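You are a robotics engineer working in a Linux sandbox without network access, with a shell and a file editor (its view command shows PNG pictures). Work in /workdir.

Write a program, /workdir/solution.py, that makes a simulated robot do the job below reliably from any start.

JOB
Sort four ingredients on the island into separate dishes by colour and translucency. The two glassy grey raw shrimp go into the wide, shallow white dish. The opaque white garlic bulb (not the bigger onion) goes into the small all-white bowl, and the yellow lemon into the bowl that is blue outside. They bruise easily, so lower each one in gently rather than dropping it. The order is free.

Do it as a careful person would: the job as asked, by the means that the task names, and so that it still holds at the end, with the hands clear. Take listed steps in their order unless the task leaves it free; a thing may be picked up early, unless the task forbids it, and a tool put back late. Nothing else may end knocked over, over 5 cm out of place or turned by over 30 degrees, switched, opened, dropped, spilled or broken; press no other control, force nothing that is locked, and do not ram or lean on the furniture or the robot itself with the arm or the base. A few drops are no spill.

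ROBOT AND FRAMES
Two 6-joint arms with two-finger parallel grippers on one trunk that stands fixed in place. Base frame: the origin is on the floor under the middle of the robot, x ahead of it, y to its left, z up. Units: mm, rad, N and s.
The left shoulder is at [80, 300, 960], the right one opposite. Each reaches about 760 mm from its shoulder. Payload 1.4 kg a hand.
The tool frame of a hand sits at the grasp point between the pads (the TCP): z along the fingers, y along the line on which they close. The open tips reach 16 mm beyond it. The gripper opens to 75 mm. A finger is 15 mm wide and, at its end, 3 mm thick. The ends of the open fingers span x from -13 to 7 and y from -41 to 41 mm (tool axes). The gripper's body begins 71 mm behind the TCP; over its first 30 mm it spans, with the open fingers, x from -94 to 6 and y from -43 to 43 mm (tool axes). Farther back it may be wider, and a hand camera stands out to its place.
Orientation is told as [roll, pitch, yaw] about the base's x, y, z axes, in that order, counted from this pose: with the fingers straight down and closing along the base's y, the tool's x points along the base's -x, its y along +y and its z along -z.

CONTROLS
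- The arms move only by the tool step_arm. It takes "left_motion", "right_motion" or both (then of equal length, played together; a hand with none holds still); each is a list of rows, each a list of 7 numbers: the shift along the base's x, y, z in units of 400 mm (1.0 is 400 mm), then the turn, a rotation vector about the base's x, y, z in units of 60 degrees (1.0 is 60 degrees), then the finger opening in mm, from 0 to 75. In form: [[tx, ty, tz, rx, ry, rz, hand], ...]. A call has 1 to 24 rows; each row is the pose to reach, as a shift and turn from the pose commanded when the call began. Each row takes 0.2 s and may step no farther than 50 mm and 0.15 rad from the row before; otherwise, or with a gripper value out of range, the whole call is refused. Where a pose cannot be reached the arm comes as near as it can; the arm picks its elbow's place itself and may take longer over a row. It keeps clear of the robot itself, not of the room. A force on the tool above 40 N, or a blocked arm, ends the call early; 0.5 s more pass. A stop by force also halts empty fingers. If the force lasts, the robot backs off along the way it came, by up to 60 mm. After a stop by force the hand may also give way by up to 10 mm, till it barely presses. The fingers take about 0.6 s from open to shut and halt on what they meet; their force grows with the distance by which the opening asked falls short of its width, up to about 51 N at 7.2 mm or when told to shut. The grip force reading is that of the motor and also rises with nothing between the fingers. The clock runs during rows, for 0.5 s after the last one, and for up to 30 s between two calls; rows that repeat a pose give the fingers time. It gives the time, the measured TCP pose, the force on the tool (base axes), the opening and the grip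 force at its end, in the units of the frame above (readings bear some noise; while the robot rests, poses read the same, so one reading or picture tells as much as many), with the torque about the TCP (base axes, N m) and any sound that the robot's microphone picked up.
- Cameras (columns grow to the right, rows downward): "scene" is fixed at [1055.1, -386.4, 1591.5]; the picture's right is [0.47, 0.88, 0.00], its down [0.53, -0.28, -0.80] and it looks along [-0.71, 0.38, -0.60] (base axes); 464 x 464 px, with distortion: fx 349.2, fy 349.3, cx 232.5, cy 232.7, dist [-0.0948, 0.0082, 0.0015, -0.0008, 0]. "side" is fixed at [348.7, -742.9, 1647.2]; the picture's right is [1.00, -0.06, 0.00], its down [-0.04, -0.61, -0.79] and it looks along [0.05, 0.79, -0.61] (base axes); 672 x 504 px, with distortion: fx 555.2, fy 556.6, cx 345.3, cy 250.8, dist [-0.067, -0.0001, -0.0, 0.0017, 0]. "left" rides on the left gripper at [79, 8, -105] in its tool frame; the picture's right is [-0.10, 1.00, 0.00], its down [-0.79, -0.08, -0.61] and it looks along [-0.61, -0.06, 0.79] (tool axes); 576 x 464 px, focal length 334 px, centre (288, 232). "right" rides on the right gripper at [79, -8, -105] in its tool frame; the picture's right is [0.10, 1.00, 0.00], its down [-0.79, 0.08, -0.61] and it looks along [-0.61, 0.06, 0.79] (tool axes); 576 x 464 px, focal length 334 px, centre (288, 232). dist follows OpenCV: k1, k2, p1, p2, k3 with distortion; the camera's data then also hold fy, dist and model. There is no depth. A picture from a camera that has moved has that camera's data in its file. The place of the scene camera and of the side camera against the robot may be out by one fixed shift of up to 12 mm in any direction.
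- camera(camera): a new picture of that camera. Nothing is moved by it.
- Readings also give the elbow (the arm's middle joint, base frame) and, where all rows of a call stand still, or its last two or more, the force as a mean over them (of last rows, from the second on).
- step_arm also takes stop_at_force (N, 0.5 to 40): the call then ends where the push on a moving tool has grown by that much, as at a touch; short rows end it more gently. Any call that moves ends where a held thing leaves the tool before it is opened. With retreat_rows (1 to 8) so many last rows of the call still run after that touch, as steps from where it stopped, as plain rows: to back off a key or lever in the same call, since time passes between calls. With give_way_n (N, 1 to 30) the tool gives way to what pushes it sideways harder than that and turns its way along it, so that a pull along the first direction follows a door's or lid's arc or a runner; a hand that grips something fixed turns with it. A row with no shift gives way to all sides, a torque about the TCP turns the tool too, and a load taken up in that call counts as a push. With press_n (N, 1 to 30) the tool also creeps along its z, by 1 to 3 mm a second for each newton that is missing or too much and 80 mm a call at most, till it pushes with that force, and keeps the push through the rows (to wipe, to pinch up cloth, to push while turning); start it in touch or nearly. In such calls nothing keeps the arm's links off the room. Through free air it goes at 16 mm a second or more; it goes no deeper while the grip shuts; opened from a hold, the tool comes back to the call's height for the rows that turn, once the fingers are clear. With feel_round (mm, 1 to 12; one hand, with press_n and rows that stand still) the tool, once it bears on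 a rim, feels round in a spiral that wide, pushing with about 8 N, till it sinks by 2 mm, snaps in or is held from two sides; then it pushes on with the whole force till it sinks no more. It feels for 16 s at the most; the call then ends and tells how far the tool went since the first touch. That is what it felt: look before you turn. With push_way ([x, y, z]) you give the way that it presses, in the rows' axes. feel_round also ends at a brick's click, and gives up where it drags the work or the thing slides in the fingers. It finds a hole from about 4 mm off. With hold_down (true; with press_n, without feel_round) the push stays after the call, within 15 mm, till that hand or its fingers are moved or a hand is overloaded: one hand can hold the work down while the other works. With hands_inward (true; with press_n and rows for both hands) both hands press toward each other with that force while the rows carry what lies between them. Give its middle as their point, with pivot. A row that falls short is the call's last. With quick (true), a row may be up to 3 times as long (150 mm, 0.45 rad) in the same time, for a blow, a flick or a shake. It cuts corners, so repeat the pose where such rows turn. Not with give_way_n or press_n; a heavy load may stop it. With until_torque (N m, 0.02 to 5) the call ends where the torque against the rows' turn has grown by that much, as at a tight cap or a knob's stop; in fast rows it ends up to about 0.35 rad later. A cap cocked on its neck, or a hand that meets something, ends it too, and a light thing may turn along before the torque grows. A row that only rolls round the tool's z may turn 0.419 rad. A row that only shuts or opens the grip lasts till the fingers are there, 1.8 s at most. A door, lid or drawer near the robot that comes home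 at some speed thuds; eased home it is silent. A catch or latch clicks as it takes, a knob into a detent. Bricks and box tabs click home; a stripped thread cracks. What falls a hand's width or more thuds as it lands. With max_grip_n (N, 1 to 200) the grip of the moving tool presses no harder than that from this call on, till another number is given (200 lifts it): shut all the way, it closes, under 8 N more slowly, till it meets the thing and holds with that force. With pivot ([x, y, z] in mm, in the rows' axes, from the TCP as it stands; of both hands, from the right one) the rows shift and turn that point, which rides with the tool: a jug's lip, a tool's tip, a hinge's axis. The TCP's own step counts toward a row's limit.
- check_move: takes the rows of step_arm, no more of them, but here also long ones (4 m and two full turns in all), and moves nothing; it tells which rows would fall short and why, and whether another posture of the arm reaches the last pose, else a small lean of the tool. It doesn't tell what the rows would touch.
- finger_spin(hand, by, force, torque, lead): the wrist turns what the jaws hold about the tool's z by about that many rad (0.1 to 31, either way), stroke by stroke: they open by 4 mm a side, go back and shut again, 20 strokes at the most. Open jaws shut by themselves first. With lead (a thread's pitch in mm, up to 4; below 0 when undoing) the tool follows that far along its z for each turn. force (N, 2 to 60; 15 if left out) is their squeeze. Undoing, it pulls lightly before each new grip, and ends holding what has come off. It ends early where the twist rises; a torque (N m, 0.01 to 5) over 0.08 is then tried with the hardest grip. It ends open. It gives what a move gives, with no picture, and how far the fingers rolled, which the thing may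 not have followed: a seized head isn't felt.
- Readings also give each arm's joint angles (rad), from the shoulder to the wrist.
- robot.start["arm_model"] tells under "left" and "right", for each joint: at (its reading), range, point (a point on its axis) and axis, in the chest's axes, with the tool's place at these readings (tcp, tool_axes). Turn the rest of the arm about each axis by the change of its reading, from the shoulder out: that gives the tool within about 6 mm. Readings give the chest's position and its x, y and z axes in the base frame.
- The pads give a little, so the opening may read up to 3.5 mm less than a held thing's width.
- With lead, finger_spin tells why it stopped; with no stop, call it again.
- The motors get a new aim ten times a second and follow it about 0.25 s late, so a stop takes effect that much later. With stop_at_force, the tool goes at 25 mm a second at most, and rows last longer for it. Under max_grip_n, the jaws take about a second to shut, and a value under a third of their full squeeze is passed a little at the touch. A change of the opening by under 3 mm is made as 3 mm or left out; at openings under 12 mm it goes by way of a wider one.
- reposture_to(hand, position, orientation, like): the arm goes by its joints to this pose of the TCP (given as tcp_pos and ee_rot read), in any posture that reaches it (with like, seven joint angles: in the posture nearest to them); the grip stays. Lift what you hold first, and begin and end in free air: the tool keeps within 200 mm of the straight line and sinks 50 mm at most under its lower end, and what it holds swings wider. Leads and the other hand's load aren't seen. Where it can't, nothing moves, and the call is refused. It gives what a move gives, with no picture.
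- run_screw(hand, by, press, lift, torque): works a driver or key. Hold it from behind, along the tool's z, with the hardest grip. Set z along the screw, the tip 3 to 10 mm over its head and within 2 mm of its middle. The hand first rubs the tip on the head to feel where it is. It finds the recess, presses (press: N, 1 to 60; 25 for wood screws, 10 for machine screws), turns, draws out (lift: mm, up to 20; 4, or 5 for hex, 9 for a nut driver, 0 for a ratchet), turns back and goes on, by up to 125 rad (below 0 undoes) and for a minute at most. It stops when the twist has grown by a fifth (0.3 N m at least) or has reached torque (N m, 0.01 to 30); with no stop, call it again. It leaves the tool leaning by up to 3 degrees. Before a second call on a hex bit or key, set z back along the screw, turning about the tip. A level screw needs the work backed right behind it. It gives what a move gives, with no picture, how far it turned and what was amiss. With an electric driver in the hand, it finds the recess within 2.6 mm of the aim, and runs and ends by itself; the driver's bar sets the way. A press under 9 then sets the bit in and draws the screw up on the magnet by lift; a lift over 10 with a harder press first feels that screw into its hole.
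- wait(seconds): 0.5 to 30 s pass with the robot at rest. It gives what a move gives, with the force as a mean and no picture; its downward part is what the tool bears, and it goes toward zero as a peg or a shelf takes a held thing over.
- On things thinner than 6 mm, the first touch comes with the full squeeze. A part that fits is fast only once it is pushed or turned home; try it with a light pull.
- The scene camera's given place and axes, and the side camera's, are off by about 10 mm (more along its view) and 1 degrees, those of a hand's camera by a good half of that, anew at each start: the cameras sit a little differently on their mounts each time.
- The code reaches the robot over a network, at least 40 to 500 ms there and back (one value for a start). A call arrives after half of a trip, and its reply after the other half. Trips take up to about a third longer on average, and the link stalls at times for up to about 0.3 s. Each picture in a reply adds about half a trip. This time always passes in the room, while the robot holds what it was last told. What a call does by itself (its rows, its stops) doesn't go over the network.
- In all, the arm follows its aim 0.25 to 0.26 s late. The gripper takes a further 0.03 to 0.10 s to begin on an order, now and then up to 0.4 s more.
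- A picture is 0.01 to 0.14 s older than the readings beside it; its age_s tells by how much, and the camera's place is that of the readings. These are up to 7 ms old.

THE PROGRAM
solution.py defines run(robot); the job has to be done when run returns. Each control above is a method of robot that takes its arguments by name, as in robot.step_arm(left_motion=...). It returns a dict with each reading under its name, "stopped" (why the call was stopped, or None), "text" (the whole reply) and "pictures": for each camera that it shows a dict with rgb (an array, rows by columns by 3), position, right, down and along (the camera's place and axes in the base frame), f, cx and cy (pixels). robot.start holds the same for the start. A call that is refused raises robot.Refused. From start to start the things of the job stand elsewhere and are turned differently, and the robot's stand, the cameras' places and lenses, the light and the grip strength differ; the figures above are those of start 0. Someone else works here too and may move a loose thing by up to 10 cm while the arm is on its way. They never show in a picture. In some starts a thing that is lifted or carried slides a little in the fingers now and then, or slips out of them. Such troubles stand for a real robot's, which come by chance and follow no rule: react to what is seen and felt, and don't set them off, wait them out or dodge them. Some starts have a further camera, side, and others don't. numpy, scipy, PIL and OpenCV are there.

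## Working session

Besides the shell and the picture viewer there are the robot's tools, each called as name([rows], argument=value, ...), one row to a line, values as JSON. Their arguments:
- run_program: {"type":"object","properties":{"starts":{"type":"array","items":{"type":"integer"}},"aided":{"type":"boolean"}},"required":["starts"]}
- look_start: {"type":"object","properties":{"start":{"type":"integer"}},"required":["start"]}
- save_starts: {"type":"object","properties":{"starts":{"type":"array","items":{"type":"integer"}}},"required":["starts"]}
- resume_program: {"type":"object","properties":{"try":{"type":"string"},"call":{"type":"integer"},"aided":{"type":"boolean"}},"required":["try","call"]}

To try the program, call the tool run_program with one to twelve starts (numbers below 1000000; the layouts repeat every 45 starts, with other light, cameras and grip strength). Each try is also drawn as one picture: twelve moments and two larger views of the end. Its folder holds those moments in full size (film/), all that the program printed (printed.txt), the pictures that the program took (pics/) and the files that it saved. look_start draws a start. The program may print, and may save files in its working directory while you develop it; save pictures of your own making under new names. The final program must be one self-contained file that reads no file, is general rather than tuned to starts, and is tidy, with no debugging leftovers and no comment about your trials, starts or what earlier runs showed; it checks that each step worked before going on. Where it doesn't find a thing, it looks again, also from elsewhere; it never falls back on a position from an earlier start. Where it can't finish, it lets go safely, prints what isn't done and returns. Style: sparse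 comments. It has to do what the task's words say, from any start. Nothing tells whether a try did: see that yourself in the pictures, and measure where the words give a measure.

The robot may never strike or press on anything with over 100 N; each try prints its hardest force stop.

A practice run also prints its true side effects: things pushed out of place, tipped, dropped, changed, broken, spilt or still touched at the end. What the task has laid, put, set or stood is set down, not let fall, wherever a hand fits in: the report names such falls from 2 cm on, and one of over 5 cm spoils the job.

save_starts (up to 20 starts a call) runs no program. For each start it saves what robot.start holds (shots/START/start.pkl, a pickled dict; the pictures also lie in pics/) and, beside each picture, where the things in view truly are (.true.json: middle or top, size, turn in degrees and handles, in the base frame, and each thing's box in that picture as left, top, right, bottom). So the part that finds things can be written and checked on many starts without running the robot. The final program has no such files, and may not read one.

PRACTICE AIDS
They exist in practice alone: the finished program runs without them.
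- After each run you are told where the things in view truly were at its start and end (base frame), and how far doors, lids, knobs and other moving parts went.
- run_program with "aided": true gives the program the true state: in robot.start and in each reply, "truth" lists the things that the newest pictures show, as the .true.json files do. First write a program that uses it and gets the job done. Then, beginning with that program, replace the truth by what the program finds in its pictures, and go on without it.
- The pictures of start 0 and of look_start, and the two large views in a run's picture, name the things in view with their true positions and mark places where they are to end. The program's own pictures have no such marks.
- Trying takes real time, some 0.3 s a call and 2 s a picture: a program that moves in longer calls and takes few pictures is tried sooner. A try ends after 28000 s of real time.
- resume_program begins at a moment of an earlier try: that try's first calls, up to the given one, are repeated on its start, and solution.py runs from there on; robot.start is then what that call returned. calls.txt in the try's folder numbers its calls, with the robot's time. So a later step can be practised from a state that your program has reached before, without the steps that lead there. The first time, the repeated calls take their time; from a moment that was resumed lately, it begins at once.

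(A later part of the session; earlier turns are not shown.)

View /workdir/view/a.png

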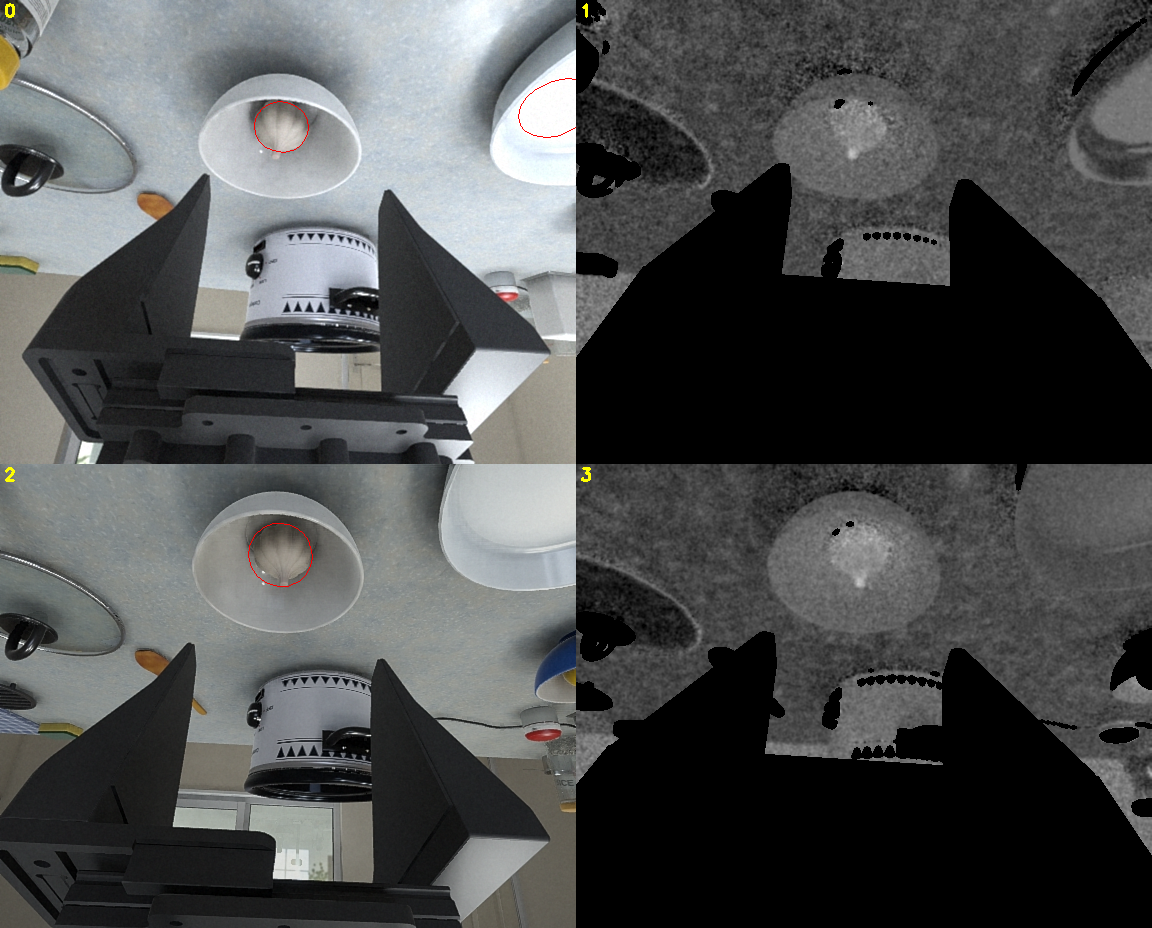

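```bash
cd /workdir && cat build.sh && wc -l src/*.py && cat src/p1_geom.py src/p2_find.py
```

```text
#!/bin/bash
cd /workdir; python3 - <<'P'
import glob
s='\n\n'.join(open(f).read() for f in sorted(glob.glob('src/p*.py')))
open('main.py','w').write(s+'\n\ndef log(*a):\n    pass\n')
open('final.py','w').write(''.join(l for l in s.splitlines(True) if not l.rstrip().endswith('#DBG')))
P
  363 src/p1_geom.py
  432 src/p2_find.py
  220 src/p3_arm.py
  218 src/p4_plan.py
  451 src/p5_job.py
 1684 total
"""Sorts two shrimp, a garlic bulb and a lemon into their dishes.

The hand cameras are located by matching the counter's speckles from picture to
picture, which also calibrates the arms. Each ingredient is then found, gripped,
lowered into its dish and checked there.
"""
from dataclasses import dataclass, field

import cv2
import numpy as np
from scipy.optimize import least_squares
from scipy.spatial.transform import Rotation

HANDS = {"left": 1, "right": -1}
COUNTER = 910.0
AREA = np.array([[240.0, -800.0], [960.0, 800.0]])
DOWN = np.diag([-1.0, 1.0, -1.0])
UP = np.array([0.0, 0.0, 1.0])
JOINTS = [0, 1, 3, 4, 5, 6]
TIPS = np.array([[4.0, -39.6, 16.0], [4.0, 39.6, 16.0]])

# An arm's unknowns and their spread: joint zeros, sag, camera shift and turn, shoulder shift.
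ZEROS, SAG, MOUNT_SHIFT, MOUNT_TURN, SHOULDER = slice(0, 6), slice(6, 10), slice(10, 13), slice(13, 16), slice(16, 19)
SPREAD = np.r_[np.radians([0.7, 0.7, 0.9, 2.0, 2.0, 2.5]), np.radians([0.7] * 4),
               [7.0] * 3, np.radians([0.7] * 3), [10.0] * 3]
JITTER = np.r_[[0.6] * 3, np.radians([0.15] * 3)]


# ---------------------------------------------------------------- geometry

def turn(vector):
    vector = np.asarray(vector, float)
    return Rotation.from_rotvec(vector.reshape(-1, 3)).as_matrix().reshape(*vector.shape, 3)


def turn_vector(matrix):
    return Rotation.from_matrix(matrix.reshape(-1, 3, 3)).as_rotvec().reshape(matrix.shape[:-1])


def inverse(matrix):
    return np.swapaxes(matrix, -1, -2)


def angle_between(rot, other):
    return np.linalg.norm(turn_vector(rot @ inverse(other)), axis=-1)


def apply(matrix, vector):
    return np.einsum("...ij,...j->...i", matrix, vector)


def attitude(yaw, pitch, tilt=0.0):
    """Tool axes: fingers leaning by pitch toward yaw, and sideways by tilt."""
    yaw, pitch, tilt = (np.asarray(angle, float)[..., None] for angle in (yaw, pitch, tilt))
    return turn(yaw * UP) @ turn(tilt * (1, 0, 0)) @ turn(pitch * (0, -1, 0)) @ DOWN


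def combinations(*choices):
    return [grid.ravel() for grid in np.meshgrid(*choices, indexing="ij")]


def wrapped(angle):
    return (angle + np.pi) % (2 * np.pi) - np.pi


def heading(angle):
    return np.stack([np.cos(angle), np.sin(angle)], axis=-1)


def elevation(vector):
    return np.arctan2(vector[2], np.linalg.norm(vector[:2]))


def at_height(xy, z):
    xy = np.asarray(xy, float)
    return np.concatenate([xy, np.broadcast_to(z, xy.shape[:-1])[..., None]], axis=-1)


def blur(image, sigma):
    return cv2.GaussianBlur(np.asarray(image, np.float32), (0, 0), sigma)


def logs_of(rgb):
    return np.log(rgb.astype(np.float32) + 5)


def grow(mask, radius):
    disc = cv2.getStructuringElement(cv2.MORPH_ELLIPSE, (2 * radius + 1,) * 2)
    return cv2.dilate(mask.astype(np.uint8), disc) > 0


def newton_step(posture, pos, rot):
    """A change of the joints toward the pose, and how far off that still is."""
    tcp, tool, points, axes = posture
    weights = np.array([1, 1, 1, 200, 200, 200.0])
    error = np.concatenate([pos - tcp, turn_vector(rot @ inverse(tool))], axis=-1) * weights
    slopes = np.concatenate([np.cross(axes, tcp[..., None, :] - points), axes], axis=-1) * weights
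    step = np.linalg.solve(slopes @ inverse(slopes) + 60 * np.eye(6), slopes @ error[..., None])[..., 0]
    return step / np.maximum(np.abs(step).max(axis=-1, keepdims=True) / 0.4, 1), np.linalg.norm(error, axis=-1)


class Chain:
    """Kinematics of one arm, for any number of postures at once."""

    def __init__(self, model, chest):
        self.rest = np.array(model["at"])[JOINTS]
        self.low, self.high = (np.array(model["range"])[JOINTS] + (0.06, -0.06)).T
        self.points = np.array(model["point"])[JOINTS] + chest
        self.axes = np.array(model["axis"])[JOINTS]
        self.axes /= np.linalg.norm(self.axes, axis=1, keepdims=True)
        self.tcp = np.array(model["tcp"]) + chest
        self.tool = Rotation.from_matrix(np.array(model["tool_axes"]).T).as_matrix()
        upper, fore = np.diff(self.points[1:4], axis=0)
        straight = self.rest[2] - np.arctan2(np.cross(upper, fore) @ self.axes[2], upper @ fore)
        self.low[2] = max(self.low[2], straight + 0.2)

    def forward(self, q):
        """The tool's place and axes, and each joint's point and axis."""
        turns = turn((q - self.rest)[..., None] * self.axes)
        rot, shift = np.broadcast_to(np.eye(3), (*q.shape[:-1], 3, 3)), 0.0
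        points, axes = [], []
        for i in range(6):
            points.append(rot @ self.points[i] + shift)
            axes.append(rot @ self.axes[i])
            rot = rot @ turns[..., i, :, :]
            shift = points[i] - rot @ self.points[i]
        return rot @ self.tcp + shift, rot @ self.tool, np.stack(points, -2), np.stack(axes, -2)

    def polish(self, q, pos, rot):
        for _ in range(4):
            q = q + newton_step(self.forward(q), pos, rot)[0]
        return q

    def load(self, q):
        """The hand's weight as each joint feels it."""
        tcp, rot, points, axes = self.forward(q)
        lever = (tcp - 150 * rot[..., 2])[..., None, :] - points
        return np.sum(np.cross(lever, -UP) * axes, axis=-1) / 300

    def bent(self, q, errors):
        """Like forward, for the arm as it truly stands at these readings."""
        tcp, rot, points, axes = self.forward(q + errors[ZEROS] + self.load(q) * np.pad(errors[SAG], 1))
        return tcp + errors[SHOULDER], rot, points + errors[SHOULDER], axes


class Camera:
    def __init__(self, pos, rot, focal, centre):
        self.pos, self.rot, self.focal, self.centre = pos, rot, focal, centre

    def moved(self, change):
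        return Camera(self.pos + change[:3], turn(change[3:]) @ self.rot, self.focal, self.centre)

    def project(self, points):
        local = (points - self.pos) @ self.rot
        return local[..., :2] / np.maximum(local[..., 2:], 1.0) * self.focal + self.centre

    def rays(self, pixels):
        return at_height((pixels - self.centre) / self.focal, 1.0) @ self.rot.T

    def on_plane(self, pixels, z):
        rays = self.rays(np.asarray(pixels, float))
        return self.pos + rays * ((z - self.pos[2]) / np.minimum(rays[..., 2:], -1e-3))


def camera_of(picture):
    axes = Rotation.from_matrix(np.array([picture["right"], picture["down"], picture["along"]]).T).as_matrix()
    return Camera(np.array(picture["position"], float), axes, picture["f"], np.array([picture["cx"], picture["cy"]]))


class Plan:
    """A picture redrawn as a plan of a level plane; rows run along x, columns along y."""

    def __init__(self, view, z, step, coarsest, box=AREA):
        camera, shape = view.camera, view.rgb.shape
        self.step, self.z, self.origin = step, z, box[0]
        self._sample(camera, shape, np.ceil((box[1] - box[0]) / 20).astype(int) + 1, 20.0, coarsest)
        seen = np.argwhere(self.valid) * 20.0 + box[0]
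        if len(seen) == 0:
            seen = box[:1]
        low, high = np.maximum(seen.min(0) - 20, box[0]), np.minimum(seen.max(0) + 20, box[1])
        self.origin = np.floor(low / step) * step
        self._sample(camera, shape, np.ceil((high - self.origin) / step).astype(int) + 1, step, coarsest)

    def _sample(self, camera, shape, size, step, coarsest):
        x = (self.origin[0] + step * np.arange(size[0]) - camera.pos[0]).astype(np.float32)[:, None]
        y = (self.origin[1] + step * np.arange(size[1]) - camera.pos[1]).astype(np.float32)[None, :]
        drop = np.float32(self.z - camera.pos[2])
        u, v, depth = (a[0] * x + a[1] * y + a[2] * drop for a in camera.rot.T.astype(np.float32))
        depth = np.maximum(depth, 1)
        self.u = u / depth * np.float32(camera.focal) + np.float32(camera.centre[0])
        self.v = v / depth * np.float32(camera.focal) + np.float32(camera.centre[1])
        grain = depth ** 2 / np.float32(camera.focal * max(-drop, 1))
        self.valid = ((self.u > 1) & (self.u < shape[1] - 2) & (self.v > 1) & (self.v < shape[0] - 2)
                      & (grain < coarsest) & (drop < 0))

    def draw(self, image):
        return cv2.remap(np.asarray(image, np.float32), self.u, self.v, cv2.INTER_LINEAR)

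    def place(self, cell):
        return self.origin + np.asarray(cell) * self.step


# ---------------------------------------------------------------- locating the cameras

class View:
    """One picture of a hand camera."""

    def __init__(self, rgb, arm):
        self.rgb, self.q, self.gap = rgb, arm.q, arm.gap
        self.hand, self.chain, self.lens = arm.hand, arm.chain, arm.lens
        tcp, rot, points, axes = arm.chain.forward(arm.q)
        joints = np.vstack([np.cross(axes, tcp + rot @ arm.lens.pos - points).T, axes.T])
        self.basis = SPREAD * np.hstack([joints, (joints * arm.chain.load(arm.q))[:, 1:5], np.kron(np.eye(2), rot),
                                         np.eye(6)[:, :3]])
        self.matched = 0

    def locate(self, errors, jitter):
        tcp, rot, _, _ = self.chain.bent(self.q, errors)
        camera = self.lens.moved(np.r_[errors[MOUNT_SHIFT], errors[MOUNT_TURN]])
        self.camera = Camera(tcp + rot @ camera.pos, rot @ camera.rot, camera.focal, camera.centre).moved(jitter)

    def map_speckles(self):
        plan = Plan(self, COUNTER, 1.25, 3.0)
        logs = plan.draw(logs_of(self.rgb))
        warmth, light = logs[..., 0] - logs[..., 2], logs.mean(axis=2)
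        detail = np.dstack([blur(warmth, 1.0) - blur(warmth, 5), blur(light, 0.8) - blur(light, 4)])
        busy = blur(np.abs(detail), 2).max(axis=2) > 0.045
        plain = ~grow(busy | ~plan.valid | (light < np.log(60)), 2)
        detail *= plain[..., None]
        strength = np.sqrt(blur(detail ** 2, 8) / (blur(plain, 8)[..., None] + 1e-3)) + 0.002
        self.speckles = np.int8(np.clip(np.rint(20 * detail / strength), -127, 127))
        self.cover = cv2.blur(100 * np.uint8(plain), (29, 29))
        self.corner, self.mapped_with = plan.origin, self.camera


def shared_patches(new, old):
    """Cells of the new view's speckle map that the old one covers too, and the offset between both."""
    offset = np.rint((new.corner - old.corner) / 1.25).astype(int)
    cells = np.argwhere(new.cover[15:-15:16, 15:-15:16] > 85) * 16 + 15
    cells = cells[np.all((cells + offset >= 0) & (cells + offset < old.cover.shape), axis=1)]
    return cells[old.cover[tuple((cells + offset).T)] > 60], offset


def match_speckles(new, old, search, half=14, most=60):
    """Pixels of the two views that show the same spots of the counter."""
    cells, offset = shared_patches(new, old)
    pad, side = half + search, 2 * search
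    padded = np.pad(np.float32(old.speckles), ((pad, pad), (pad, pad), (0, 0)))
    found = []
    for i, j in cells[np.linspace(0, len(cells) - 1, min(most, len(cells))).astype(int)]:
        patch = np.float32(new.speckles[i - half:i + half + 1, j - half:j + half + 1])
        k, m = offset + (i, j)
        fit = cv2.matchTemplate(padded[k:k + 2 * pad + 1, m:m + 2 * pad + 1], patch, cv2.TM_CCORR)
        _, best, _, (b, a) = cv2.minMaxLoc(fit)
        if not (0 < a < side and 0 < b < side) or best <= 0.35 * np.sum(patch ** 2):
            continue
        before, after = np.array([fit[a - 1, b], fit[a, b - 1]]), np.array([fit[a + 1, b], fit[a, b + 1]])
        shift = np.array([a, b]) - search + 0.5 * (before - after) / (before + after - 2 * best - 1e-6)
        fit[max(0, a - 4):a + 5, max(0, b - 4):b + 5] = 0
        if fit.max() < 0.7 * best:
            found.append(np.r_[i, j, shift])
    found = np.reshape(found, (-1, 4))
    shifts = found[:, 2:]
    allowed = 1.5 + 0.15 * np.linalg.norm(found[:, None, :2] - found[:, :2], axis=2)
    agree = np.linalg.norm(shifts[:, None] - shifts, axis=2) < np.minimum(allowed, 8)
    found = found[agree.sum(axis=1) >= 4]
    here = new.corner + 1.25 * found[:, :2]
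    return (new.mapped_with.project(at_height(here, COUNTER)),
            old.mapped_with.project(at_height(here + 1.25 * found[:, 2:], COUNTER)))


def transfer(a, b, pixels_a, pixels_b):
    """Pixel error of carrying counter spots from camera a to b, and its slopes for both."""
    spots = a.on_plane(pixels_a, COUNTER)
    from_a, from_b = spots - a.pos, spots - b.pos
    local = from_b @ b.rot
    slope = (b.rot.T[None, :2] - (local[:, :2] / local[:, 2:])[..., None] * b.rot[:, 2])
    slope *= b.focal / local[:, 2, None, None]
    along = slope - (slope @ (from_a / from_a[:, 2:])[..., None]) * UP
    slopes = np.concatenate([along, np.cross(from_a[:, None], along),
                             -slope, -np.cross(from_b[:, None], slope)], axis=2)
    return b.project(spots) - pixels_b, slopes


class Atlas:
    """All views, adjusted together with the errors of both arms."""

    def __init__(self):
        self.views, self.links = [], []
        self.unknowns = np.zeros(2 * len(SPREAD))

    def columns(self, hand):
        return np.arange(len(SPREAD)) + len(SPREAD) * list(HANDS).index(hand)

    def errors(self, hand):
        return self.unknowns[self.columns(hand)] * SPREAD

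    def add(self, view):
        view.locate(self.errors(view.hand), np.zeros(6))
        self.views.append(view)
        self.unknowns = np.r_[self.unknowns, np.zeros(6)]
        settled = sum(v.hand == view.hand and v.matched > 20 for v in self.views) >= 6
        self.link(len(self.views) - 1, 10 if settled else 30)
        self.adjust()

    def link(self, index, search):
        view = self.views[index]
        view.map_speckles()
        earlier = sorted(range(index), key=lambda k: -len(shared_patches(view, self.views[k])[0]))
        chosen = earlier[:3] + [k for k in earlier[3:] if self.views[k].hand != view.hand][:1]
        for k in chosen:
            pixels = match_speckles(view, self.views[k], search)
            if len(pixels[0]) >= 5:
                self.links.append((index, k, *pixels))
                view.matched += len(pixels[0])
                self.views[k].matched += len(pixels[0])

    def relink(self):
        """Matches all views anew, now that their places are nearly right."""
        self.links = []
        for view in self.views:
            view.matched = 0
        for index in range(len(self.views)):
            self.link(index, 12)
        self.adjust()

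    def adjust(self):
        parts = [(np.r_[self.columns(v.hand), 2 * len(SPREAD) + 6 * i + np.arange(6)],
                  np.hstack([v.basis, np.diag(JITTER)])) for i, v in enumerate(self.views)]
        for tolerance in (8.0, 3.0, 1.2, 1.2):
            normal, pull = np.eye(len(self.unknowns)), self.unknowns.copy()
< truncated lines 346-499 >
...    logs = plan.draw(blur(logs_of(sight.rgb), 0.7))
        valid = ~grow(~plan.valid | (plan.draw(sight.free) < 0.5), 2)
        gx, gy = (cv2.Sobel(logs, cv2.CV_32F, *order, scale=1 / 8) for order in ((0, 1), (1, 0)))
        power = np.mean(gx * gx + gy * gy, axis=2) + 0.015 ** 2
        edges = np.dstack([np.mean(gx * gx - gy * gy, axis=2), np.mean(2 * gx * gy, axis=2), power])
        i, j = np.rint((plan.origin - low) / step).astype(int)
        part = total[i:i + len(valid), j:j + valid.shape[1]]
        part += (edges * (valid / power)[..., None])[:len(part), :part.shape[1]]
    total /= np.maximum(total[..., 2:], 1)
    dx, dy = np.mgrid[-reach:reach + 1, -reach:reach + 1] * step
    ring = np.exp(-0.5 * ((np.hypot(dx, dy) - radius) / 1.6) ** 2)
    angle = 2 * np.arctan2(dy, dx)
    cos, sin, seen = (cv2.filter2D(total[..., k], -1, np.float32(ring * weight / ring.sum()),
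                                   borderType=cv2.BORDER_CONSTANT)
                      for k, weight in enumerate((np.cos(angle), np.sin(angle), 1)))
    inner = (slice(reach, -reach),) * 2
    return ((cos + sin) / np.maximum(seen, least_seen))[inner], low + reach * step


def peaks(values, count, least, apart):
    """Cells of the highest local maxima, with their values."""
    top = cv2.dilate(values, np.ones((2 * apart + 1,) * 2, np.uint8))
    cells = np.argwhere((values >= top) & (values > least))
    return sorted(((cell, float(values[tuple(cell)])) for cell in cells), key=lambda peak: -peak[1])[:count]


def rim_edges(sight, ring):
    """For each point of the ring, how clearly an edge runs along it; NaN where it is out of sight."""
    pixels, shown = sight.camera.project(ring), sight.shows(ring)
    along = (np.roll(pixels, -1, axis=0) - np.roll(pixels, 1, axis=0))[shown]
    along /= np.linalg.norm(along, axis=1, keepdims=True) + 1e-6
    across = along[:, ::-1] * (1, -1)
    u, v = np.int32(np.rint(pixels[shown] + across * np.array([-1.5, 0, 1.5])[:, None, None])).T
    slopes = sight.slopes[v, u].astype(float)
    true, false = (np.mean(np.einsum("pkcd,pd->pkc", slopes, way) ** 2, axis=(1, 2)) for way in (across, along))
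    edges = np.full(len(ring), np.nan)
    edges[shown] = (true - 3 * false) / (true + 3 * false + 40)
    return edges


def rim_score(sights, ring, least_seen):
    edges = np.reshape([rim_edges(sight, ring) for sight in sights], (-1, len(ring)))
    counts = np.sum(~np.isnan(edges), axis=0)
    total = np.sum(np.nansum(edges, axis=0) / np.maximum(counts, 1))
    return float(total / max(np.count_nonzero(counts), least_seen * len(ring)))


def rim_in_place(sight, vessel):
    """Whether the picture shows the rim within a few millimetres of its known place."""
    ring = vessel.ring(vessel.radius, vessel.top, 72)
    shifts = np.stack(combinations(np.arange(-9, 10, 3), np.arange(-9, 10, 2), (-2, 0, 2)), axis=1)
    return max(rim_score([sight], ring + shift, 0.35) for shift in shifts) > 0.57


def find_rims(sights, kind, box=AREA, least_seen=0.8):
    votes, origin = rim_votes(sights, kind, box, least_seen)
    rims = []
    for cell, vote in peaks(votes, 5, 0.2, 20):
        near = np.argwhere(votes > 0.8 * vote)
        near = near[np.abs(near - cell).max(axis=1) <= 2]
        rim = Vessel(kind, origin + 2.0 * np.average(near, axis=0, weights=votes[tuple(near.T)] - 0.8 * vote))
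        steep = [sight for sight in sights if elevation(sight.camera.pos - at_height(rim.xy, rim.top)) > 0.26]
        rim.score = rim_score(steep, rim.ring(rim.radius, rim.top, 72), least_seen)
        rims.append(rim)
    return sorted((rim for rim in rims if rim.score > 0.5), key=lambda rim: -rim.score)


def vessel_colours(sights, vessel):
    """How blue the outer wall is, and how light the inside."""
    radius, rise = WALLS[vessel.kind][-2]
    wall, inside = [np.empty((0, 3))], [np.empty((0, 3))]
    for sight in sights:
        ring = vessel.ring(radius + 3, COUNTER + rise, 72)
        out = at_height(ring[:, :2] - vessel.xy, -0.35 * radius)
        rays = sight.camera.pos - ring
        facing = np.sum(out * rays, axis=1) / np.linalg.norm(rays, axis=1) / radius
        wall.append(sight.colours_at(ring[facing > 0.15]))
        inside.append(sight.colours_at(vessel.ring(0.7 * vessel.radius, vessel.top)))
    wall, inside = np.vstack(wall), np.vstack(inside)
    if len(wall) < 8 or len(inside) < 8:
        return None
    return np.median(wall[:, 2] - wall[:, 0]), np.median(inside.min(axis=1))


def find_vessels(sights):
    found = {}
    rims = find_rims(sights, "dish") + find_rims(sights, "bowl")
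    for rim in sorted(rims, key=lambda rim: -rim.score):
        colours = vessel_colours(sights, rim)
        if colours is not None and colours[1] > -0.15 and all(rim.apart_from(other) for other in found.values()):
            found.setdefault("dish" if rim.kind == "dish" else "blue bowl" if colours[0] > 0.4 else "white bowl", rim)
    return found


# ---------------------------------------------------------------- ingredients

@dataclass
class Shape:
    """Ellipsoids about the middle of a thing that lies on a level top, and the colour that tells it."""
    middles: np.ndarray
    radii: np.ndarray
    rise: float
    cue: str
    contrast: tuple
    blob: float
    yaws: tuple = (0.0,)
    sides: tuple = (1,)
    heart: tuple = (0.0, 0.0, 0.0)


def egg(*radii):
    return np.zeros((1, 3)), np.array([radii])


# Along a shrimp from head to tail: x, y, radius.
SPINE = np.array([[17.5, -9, 5.2], [14, -4, 8], [11.5, 2.5, 7.6], [6, 7.5, 7.2], [-2, 9, 6.3],
                  [-9.5, 6.5, 5.2], [-14, 2, 3.7], [-17, -1.5, 3], [-18, -5.5, 2.5], [-18, -9, 3.2]])
SHAPES = {
    "shrimp": Shape(at_height(SPINE[:, :2], 0.0), np.minimum(SPINE[:, 2:] * (1.1, 1.1, 0.92), (9, 9, 6.5)), 6.5,
                    "pink", (0.028, 0.16), 6.0, tuple(np.arange(12) * np.pi / 6), (1, -1), (6.0, 3.0, 0.0)),
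    "garlic": Shape(*egg(27.0, 27.0, 21.5), 21.0, "pink", (0.02, 0.16), 15.0),
    "lemon": Shape(*egg(38.5, 29.0, 28.5), 28.5, "yellow", (0.6, 1.2), 15.0, tuple(np.arange(4) * np.pi / 4)),
    "jar lid": Shape(*egg(21.0, 21.0, 13.0), 94.0, "yellow", (0.5, 1.2), 11.0),
}


@dataclass
class Thing:
    kind: str
    pos: np.ndarray
    rot: np.ndarray
    score: float = 0.0
    tried: list = field(default_factory=list)

    @property
    def yaw(self):
        return np.arctan2(self.rot[1, 0], self.rot[0, 0])

    @property
    def bottom(self):
        return self.pos[2] - SHAPES[self.kind].rise

    def outside(self, origin, rays):
        """By how many mm each ray passes the thing."""
        shape = SHAPES[self.kind]
        start = ((origin - self.pos) @ self.rot - shape.middles) / shape.radii
        rays = rays @ self.rot
        along = rays @ (start / shape.radii).T
        miss = np.sum(start ** 2, axis=1) - along ** 2 / (rays ** 2 @ shape.radii.T ** -2.0)
        return np.min((np.sqrt(np.maximum(miss, 0)) - 1) * shape.radii[:, 1], axis=1)

    def distance(self, points):
        """The least distance from each set of points to the thing."""
        shape = SHAPES[self.kind]
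        local = ((points - self.pos) @ self.rot)[..., None, :] - shape.middles
        return np.min((np.linalg.norm(local / shape.radii, axis=-1) - 1) * shape.radii[:, 1], axis=(-1, -2))

    def skin(self):
        shape = SHAPES[self.kind]
        ball = ball_points(14 if self.kind == "shrimp" else 120)
        return self.pos + (shape.middles[:, None] + shape.radii[:, None] * ball).reshape(-1, 3) @ self.rot.T


def ball_points(count):
    z = np.linspace(-1, 1, count)
    return at_height(heading(2.39996 * np.arange(count)) * np.sqrt(1 - z ** 2)[:, None], z)


def support(xy, vessels):
    return next((float(v.floor(xy)) for v in vessels if v.covers(xy)), COUNTER)


def resting_places(kind, xy, vessels):
    """Where the middle of a thing seen at that spot may be: in a dish, or on the counter below its overhang."""
    rise = SHAPES[kind].rise
    for vessel in vessels:
        if vessel.covers(xy):
            inside = xy if vessel.kind == "dish" else vessel.xy + 0.25 * (xy - vessel.xy)
            below = [np.r_[xy, COUNTER + rise]] if vessel.floor(xy) > COUNTER + 1.5 * rise else []
            return [np.r_[inside, vessel.floor(inside) + rise], *below]
    return [np.r_[xy, COUNTER + rise]]


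def unhidden(sight, thing, vessels):
    """Usable pixels in which no wall of a dish stands before the thing."""
    shape, xy = SHAPES[thing.kind], thing.pos[:2]
    clear = sight.usable(shape.cue, vessels).copy()
    for vessel in vessels:
        if vessel.holds(thing):
            clear &= fill_hull(sight, vessel.ring(vessel.radius - 3, vessel.top))
            continue
        lowest = 0 if (vessel.xy - xy) @ (sight.camera.pos[:2] - xy) > 0 else 2 * shape.rise + 3
        walls = [vessel.ring(r + 4, COUNTER + rise - 2) for r, rise in WALLS[vessel.kind][1:] if rise > lowest]
        if walls:
            clear &= ~fill_hull(sight, np.vstack([vessel.ring(vessel.radius + 2, vessel.top), *walls]))
    return clear


class Window:
    """The pixels round one place in one picture, against which a thing's outline is tried."""

    def __init__(self, sight, kind, pos, usable):
        shape = SHAPES[kind]
        cue = sight.cues[shape.cue]
        self.origin = sight.camera.pos
        distance = np.linalg.norm(pos - self.origin)
        self.pixel = distance / sight.camera.focal
        reach = np.max(np.linalg.norm(shape.middles, axis=1) + shape.radii[:, 0]) + 16
        stride = max(1, int(round(reach / self.pixel / 26)))
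        span = np.arange(-int(1.5 * reach / self.pixel), 1.5 * reach / self.pixel, stride).astype(int)
        pixels = np.stack(np.meshgrid(span, span), -1).reshape(-1, 2) + np.int32(sight.camera.project(pos))
        rays = sight.camera.rays(pixels)
        rays /= np.linalg.norm(rays, axis=1, keepdims=True)
        near = np.linalg.norm(np.cross(rays, pos - self.origin), axis=1) < reach
        pixels, self.all_rays = pixels[near], rays[near]
        u, v = np.clip(pixels, 0, np.array(cue.shape[::-1]) - 1).T
        self.used = (u == pixels[:, 0]) & (v == pixels[:, 1]) & usable[v, u]
        self.rays, self.values = self.all_rays[self.used], cue[v, u][self.used].astype(float)

    def regress(self, thing):
        """Misfit of each pixel, the outline's correlation with the picture, and its contrast."""
        inside = 0.5 - 0.5 * np.tanh(thing.outside(self.origin, self.rays) / (0.8 + self.pixel))
        inside, values = inside - inside.mean(), self.values - self.values.mean()
        contrast = max(inside @ values, 0) / (inside @ inside + 1e-6)
        misfit = (values - contrast * inside) / (np.linalg.norm(values) + 1e-6)
        return misfit, np.sqrt(max(0, 1 - misfit @ misfit)) if contrast > 0 else 0.0, contrast

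    def shown(self, thing):
        """The share of the thing that can be seen, and the share of its surroundings."""
        inside = thing.outside(self.origin, self.all_rays) < 0
        return min(self.used[inside].sum() / max(inside.sum(), 1), 1.5 * self.used[~inside].mean())


def refine(window, start):
    """Slides and turns the thing on its support till its outline suits the picture best."""
    def placed(x):
        return Thing(start.kind, start.pos + (x[0], x[1], 0), turn(UP * x[2] / 20) @ start.rot)

    best = least_squares(lambda x: np.r_[0.002 * x, window.regress(placed(x))[0]], np.zeros(3),
                         method="lm", x_scale=5.0, ftol=1e-3, max_nfev=60)
    return placed(best.x)


def fit_thing(sight, kind, pos, vessels):
    shape = SHAPES[kind]
    window = Window(sight, kind, pos, unhidden(sight, Thing(kind, pos, np.eye(3)), vessels))
    if window.used.mean() < 0.3:
        return None

    def correlation(thing):
        return window.regress(thing)[1]

    rots = [turn(UP * yaw) * (1, side, side) for yaw in shape.yaws for side in shape.sides]
    tries = sorted((Thing(kind, pos - rot @ shape.heart, rot) for rot in rots), key=correlation, reverse=True)
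    fits = [refine(window, thing) for thing in tries[:1 + len(rots) // 12] if correlation(thing) > 0.3]
    return max(fits, key=correlation, default=None)


def likeness(sight, thing, vessels):
    """How well the picture shows the thing there, from 0 to 1; None if the place is out of sight."""
    local = (thing.pos - sight.camera.pos) @ sight.camera.rot
    if local[2] < 50 or np.abs(local[:2]).max() > local[2] or np.linalg.norm(local) > 620:
        return None
    window = Window(sight, thing.kind, thing.pos, unhidden(sight, thing, vessels))
    in_bowl = any(vessel.kind == "bowl" and vessel.holds(thing) for vessel in vessels)
    if window.shown(thing) < (0.25 if in_bowl else 0.55):
        return None
    _, correlation, contrast = window.regress(thing)
    low, high = SHAPES[thing.kind].contrast
    return correlation * min(1, contrast / low) * (contrast < high)


def candidates(sight, kind, vessels, box):
    """Places where the thing's colour stands out at about its size."""
    shape = SHAPES[kind]
    plan = Plan(sight, COUNTER + shape.rise + 2, 2.5, 4.0, box)
    weight = np.float32(plan.valid & (plan.draw(sight.usable(shape.cue, vessels)) > 0.9))
    values = plan.draw(sight.cues[shape.cue]) * weight
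    sigma = shape.blob / plan.step
    near, wide = blur(weight, sigma), blur(weight, 3 * sigma)
    response = (blur(values, sigma) / (near + 1e-3) - blur(values, 3 * sigma) / (wide + 1e-3)) * (near > 0.6)
    cells = peaks(np.float32(response), 5, 0.3 * shape.contrast[0], 6)
    return [pos for cell, _ in cells for pos in resting_places(kind, plan.place(cell), vessels)]


def find_things(sights, kind, vessels, box=AREA):
    """Things of that kind on which the pictures agree, the surest first."""
    fits = []
    for sight in sights:
        for pos in candidates(sight, kind, vessels, box):
            thing = fit_thing(sight, kind, pos, vessels)
            if thing is not None:
                thing.score = likeness(sight, thing, vessels) or 0.0
                fits.append(thing)
    distinct = []
    for thing in sorted(fits, key=lambda t: -t.score):
        if thing.score > 0.55 and all(np.linalg.norm(thing.pos - t.pos) > 20 for t in distinct):
            distinct.append(thing)
    for thing in distinct:
        scores = sorted(s for s in (likeness(sight, thing, vessels) for sight in sights) if s is not None)
        scores = scores[-max(2, (2 * len(scores) + 2) // 3):]
        thing.score = sum(scores) / max(len(scores), min(2, len(sights)))
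    return sorted((thing for thing in distinct if thing.score > 0.63), key=lambda t: -t.score)


def measure_slide(sight, load, way):
    """How far along that way the held thing is from where it was thought to be."""
    window = Window(sight, load.kind, load.pos + 6 * way, sight.free)
    slides = np.arange(-6.0, 24.0)
    fits = [window.regress(Thing(load.kind, load.pos + slide * way, load.rot))[1] for slide in slides]
    return slides[np.argmax(fits)] if max(fits) > 0.45 else 0.0
```

```bash
cd /workdir && sed -n 340,363p src/p1_geom.py; sed -n 1,140p src/p2_find.py
```

```text
                    for rows2, columns2, basis2 in ends:
                        normal[np.ix_(columns, columns2)] += basis.T @ block[rows, rows2] @ basis2
            self.unknowns = self.unknowns - np.linalg.solve(normal, pull)
            for view, (columns, _) in zip(self.views, parts):
                view.locate(self.errors(view.hand), self.unknowns[columns[-6:]] * JITTER)


def fingertip_pixels(views, expected):
    """The two open fingertips: the topmost spots that are dark in every picture."""
    greys = np.sort([v.rgb.mean(axis=2, dtype=np.float32) for v in views], axis=0)
    backdrop = greys[-3:].mean(axis=0)
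    tips = []
    for u, v in np.rint(expected).astype(int):
        window = cv2.resize(backdrop[v - 55:v + 55, u - 55:u + 55], None, fx=4, fy=4)
        dark = window < (np.percentile(window, 3) + np.median(window[:160])) / 2
        _, labels, stats, _ = cv2.connectedComponentsWithStats(dark.astype(np.uint8))
        if len(stats) < 2:
            return None
        rows, cols = np.nonzero(labels == 1 + np.argmax(stats[1:, cv2.CC_STAT_AREA]))
        top = rows < rows.min() + 8
        if rows.min() == 0:
            return None
        tips.append(np.array([u, v]) - 55.5 + (np.array([cols[top].mean(), rows[top].mean() - 4]) + 0.5) / 4)
    return np.array(tips)
# ---------------------------------------------------------------- reading a picture

def fill_hull(view, points):
    mask = np.zeros(view.rgb.shape[:2], np.uint8)
    points = points[(points - view.camera.pos) @ view.camera.rot[:, 2] > 10]
    if len(points) > 2:
        cv2.fillConvexPoly(mask, cv2.convexHull(np.int32(np.rint(view.camera.project(points)))), 1)
    return mask > 0


def outlines(mask):
    return cv2.findContours(np.uint8(mask), cv2.RETR_EXTERNAL, cv2.CHAIN_APPROX_SIMPLE)[0]


class Sight:
    """A located picture's edges and colours, the latter taken against the counter's."""

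    def __init__(self, view, free):
        self.rgb, self.camera, self.free = view.rgb, view.camera, free
        logs = blur(logs_of(self.rgb), 0.8)
        du, dv = (cv2.Sobel(logs, cv2.CV_32F, *order, scale=100) for order in ((1, 0), (0, 1)))
        self.slopes = np.int8(np.rint(np.stack([du, dv], axis=-1) / np.maximum(np.hypot(du, dv) / 127, 1)[..., None]))
        self.white = self.counter_colour(logs)
        red, green, blue = np.moveaxis(logs - self.white, 2, 0)
        pink = red - green - 0.35 * (green - blue)
        yellow = (np.clip((green - blue - 0.45) / 0.4, 0, 1) * np.clip((0.42 - red + green) / 0.1, 0, 1)
                  * np.clip((red - green + 0.1) / 0.1, 0, 1) * (green > -1.1))
        cv2.drawContours(yellow, outlines(yellow > 0.9), -1, 1.0, cv2.FILLED)
        self.cues = {"pink": np.float16(np.clip(pink, -0.06, 0.14)), "yellow": np.float16(yellow)}
        self.vivid = grow((np.ptp([red, green, blue], axis=0) > 0.4) | (green < -1.0)
                          | (blur(green - blue, 1.5) > 0.13), 2)
        self.clutter = grow(self.wide_patches(free & (blur(pink, 1.0) > 0.042) & ~grow(pink > 0.35, 3)), 5)

    def counter_colour(self, logs):
        pixels = np.argwhere(self.free[::4, ::4]) * 4
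        colours, spots = logs[tuple(pixels.T)], self.camera.on_plane(pixels[:, ::-1], COUNTER)
        counter = ((np.ptp(colours, axis=1) < 0.35) & (colours.min(axis=1) > np.log(70))
                   & (spots[:, 0] > 400) & (np.linalg.norm(spots[:, :2], axis=1) < 1000))
        return np.median(colours[counter] if counter.sum() > 120 else colours, axis=0)

    def wide_patches(self, mask):
        """The connected parts of the mask that are far longer than any ingredient."""
        wide = np.zeros(mask.shape, np.uint8)
        for outline in outlines(mask):
            middle, radius = cv2.minEnclosingCircle(outline)
            if radius > 8:
                depth = (self.camera.on_plane(middle, COUNTER + 15) - self.camera.pos) @ self.camera.rot[:, 2]
                if 2 * radius * depth / self.camera.focal > 115:
                    cv2.drawContours(wide, [outline], 0, 1, cv2.FILLED)
        return mask & (wide > 0)

    def usable(self, cue, vessels):
        """Pixels in which that colour can be trusted."""
        if cue == "yellow":
            return self.free
        clutter = self.clutter.copy()
        for vessel in vessels:
            clutter &= ~fill_hull(self, vessel.ring(vessel.radius, vessel.top))
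        return self.free & ~self.vivid & ~clutter

    def shows(self, points):
        """Which of the points are in the picture and not behind the gripper."""
        pixels = np.rint(self.camera.project(points)).astype(int)
        size = np.array(self.free.shape[::-1])
        u, v = np.clip(pixels, 0, size - 1).T
        ahead = (points - self.camera.pos) @ self.camera.rot[:, 2] > 30
        return ahead & np.all((pixels > 3) & (pixels < size - 4), axis=1) & self.free[v, u]

    def colours_at(self, points):
        u, v = np.rint(self.camera.project(points[self.shows(points)])).astype(int).T
        return logs_of(self.rgb[v, u]) - self.white


# ---------------------------------------------------------------- dishes

# Inner wall of each kind of dish, from the middle to the rim: radius, height over the counter.
WALLS = {
    "dish": np.array([[0, 6], [92, 6], [100, 14], [107, 42]], float),
    "bowl": np.array([[0, 8], [28, 8], [42, 15], [56, 29], [66, 47], [72, 67]], float),
}


@dataclass
class Vessel:
    kind: str
    xy: np.ndarray
    score: float = 0.0

    @property
    def radius(self):
        return WALLS[self.kind][-1, 0] + 1.5

    @property
    def top(self):
        return COUNTER + WALLS[self.kind][-1, 1]

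    def ring(self, radius, z, count=36):
        return at_height(self.xy + radius * heading(np.arange(count) * 2 * np.pi / count), z)

    def covers(self, xy):
        return np.linalg.norm(xy[:2] - self.xy) < self.radius - 8

    def holds(self, thing):
        return self.covers(thing.pos) and thing.bottom > COUNTER + 3

    def apart_from(self, other):
        return np.linalg.norm(self.xy - other.xy) > self.radius + other.radius - 15

    def floor(self, xy):
        return COUNTER + np.interp(np.linalg.norm(xy[..., :2] - self.xy, axis=-1), *WALLS[self.kind].T)


def rim_votes(sights, kind, box, least_seen, step=2.0):
    """For each place of a dish's middle, the share of its rim that shows as an edge."""
    radius, z = WALLS[kind][-1] + (1.5, COUNTER)
    reach = int(radius / step) + 4
    low = np.floor(box[0] / step) * step - reach * step
    size = np.ceil((box[1] - low) / step).astype(int) + reach
    total = np.zeros((*size, 3), np.float32)
    for sight in sights:
        plan = Plan(sight, z, step, 5.0, np.array([low, low + (size - 2) * step]))
        logs = plan.draw(blur(logs_of(sight.rgb), 0.7))
        valid = ~grow(~plan.valid | (plan.draw(sight.free) < 0.5), 2)
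        gx, gy = (cv2.Sobel(logs, cv2.CV_32F, *order, scale=1 / 8) for order in ((0, 1), (1, 0)))
        power = np.mean(gx * gx + gy * gy, axis=2) + 0.015 ** 2
        edges = np.dstack([np.mean(gx * gx - gy * gy, axis=2), np.mean(2 * gx * gy, axis=2), power])
        i, j = np.rint((plan.origin - low) / step).astype(int)
        part = total[i:i + len(valid), j:j + valid.shape[1]]
        part += (edges * (valid / power)[..., None])[:len(part), :part.shape[1]]
    total /= np.maximum(total[..., 2:], 1)
    dx, dy = np.mgrid[-reach:reach + 1, -reach:reach + 1] * step
    ring = np.exp(-0.5 * ((np.hypot(dx, dy) - radius) / 1.6) ** 2)
    angle = 2 * np.arctan2(dy, dx)
    cos, sin, seen = (cv2.filter2D(total[..., k], -1, np.float32(ring * weight / ring.sum()),
                                   borderType=cv2.BORDER_CONSTANT)
                      for k, weight in enumerate((np.cos(angle), np.sin(angle), 1)))
    inner = (slice(reach, -reach),) * 2
    return ((cos + sin) / np.maximum(seen, least_seen))[inner], low + reach * step
```

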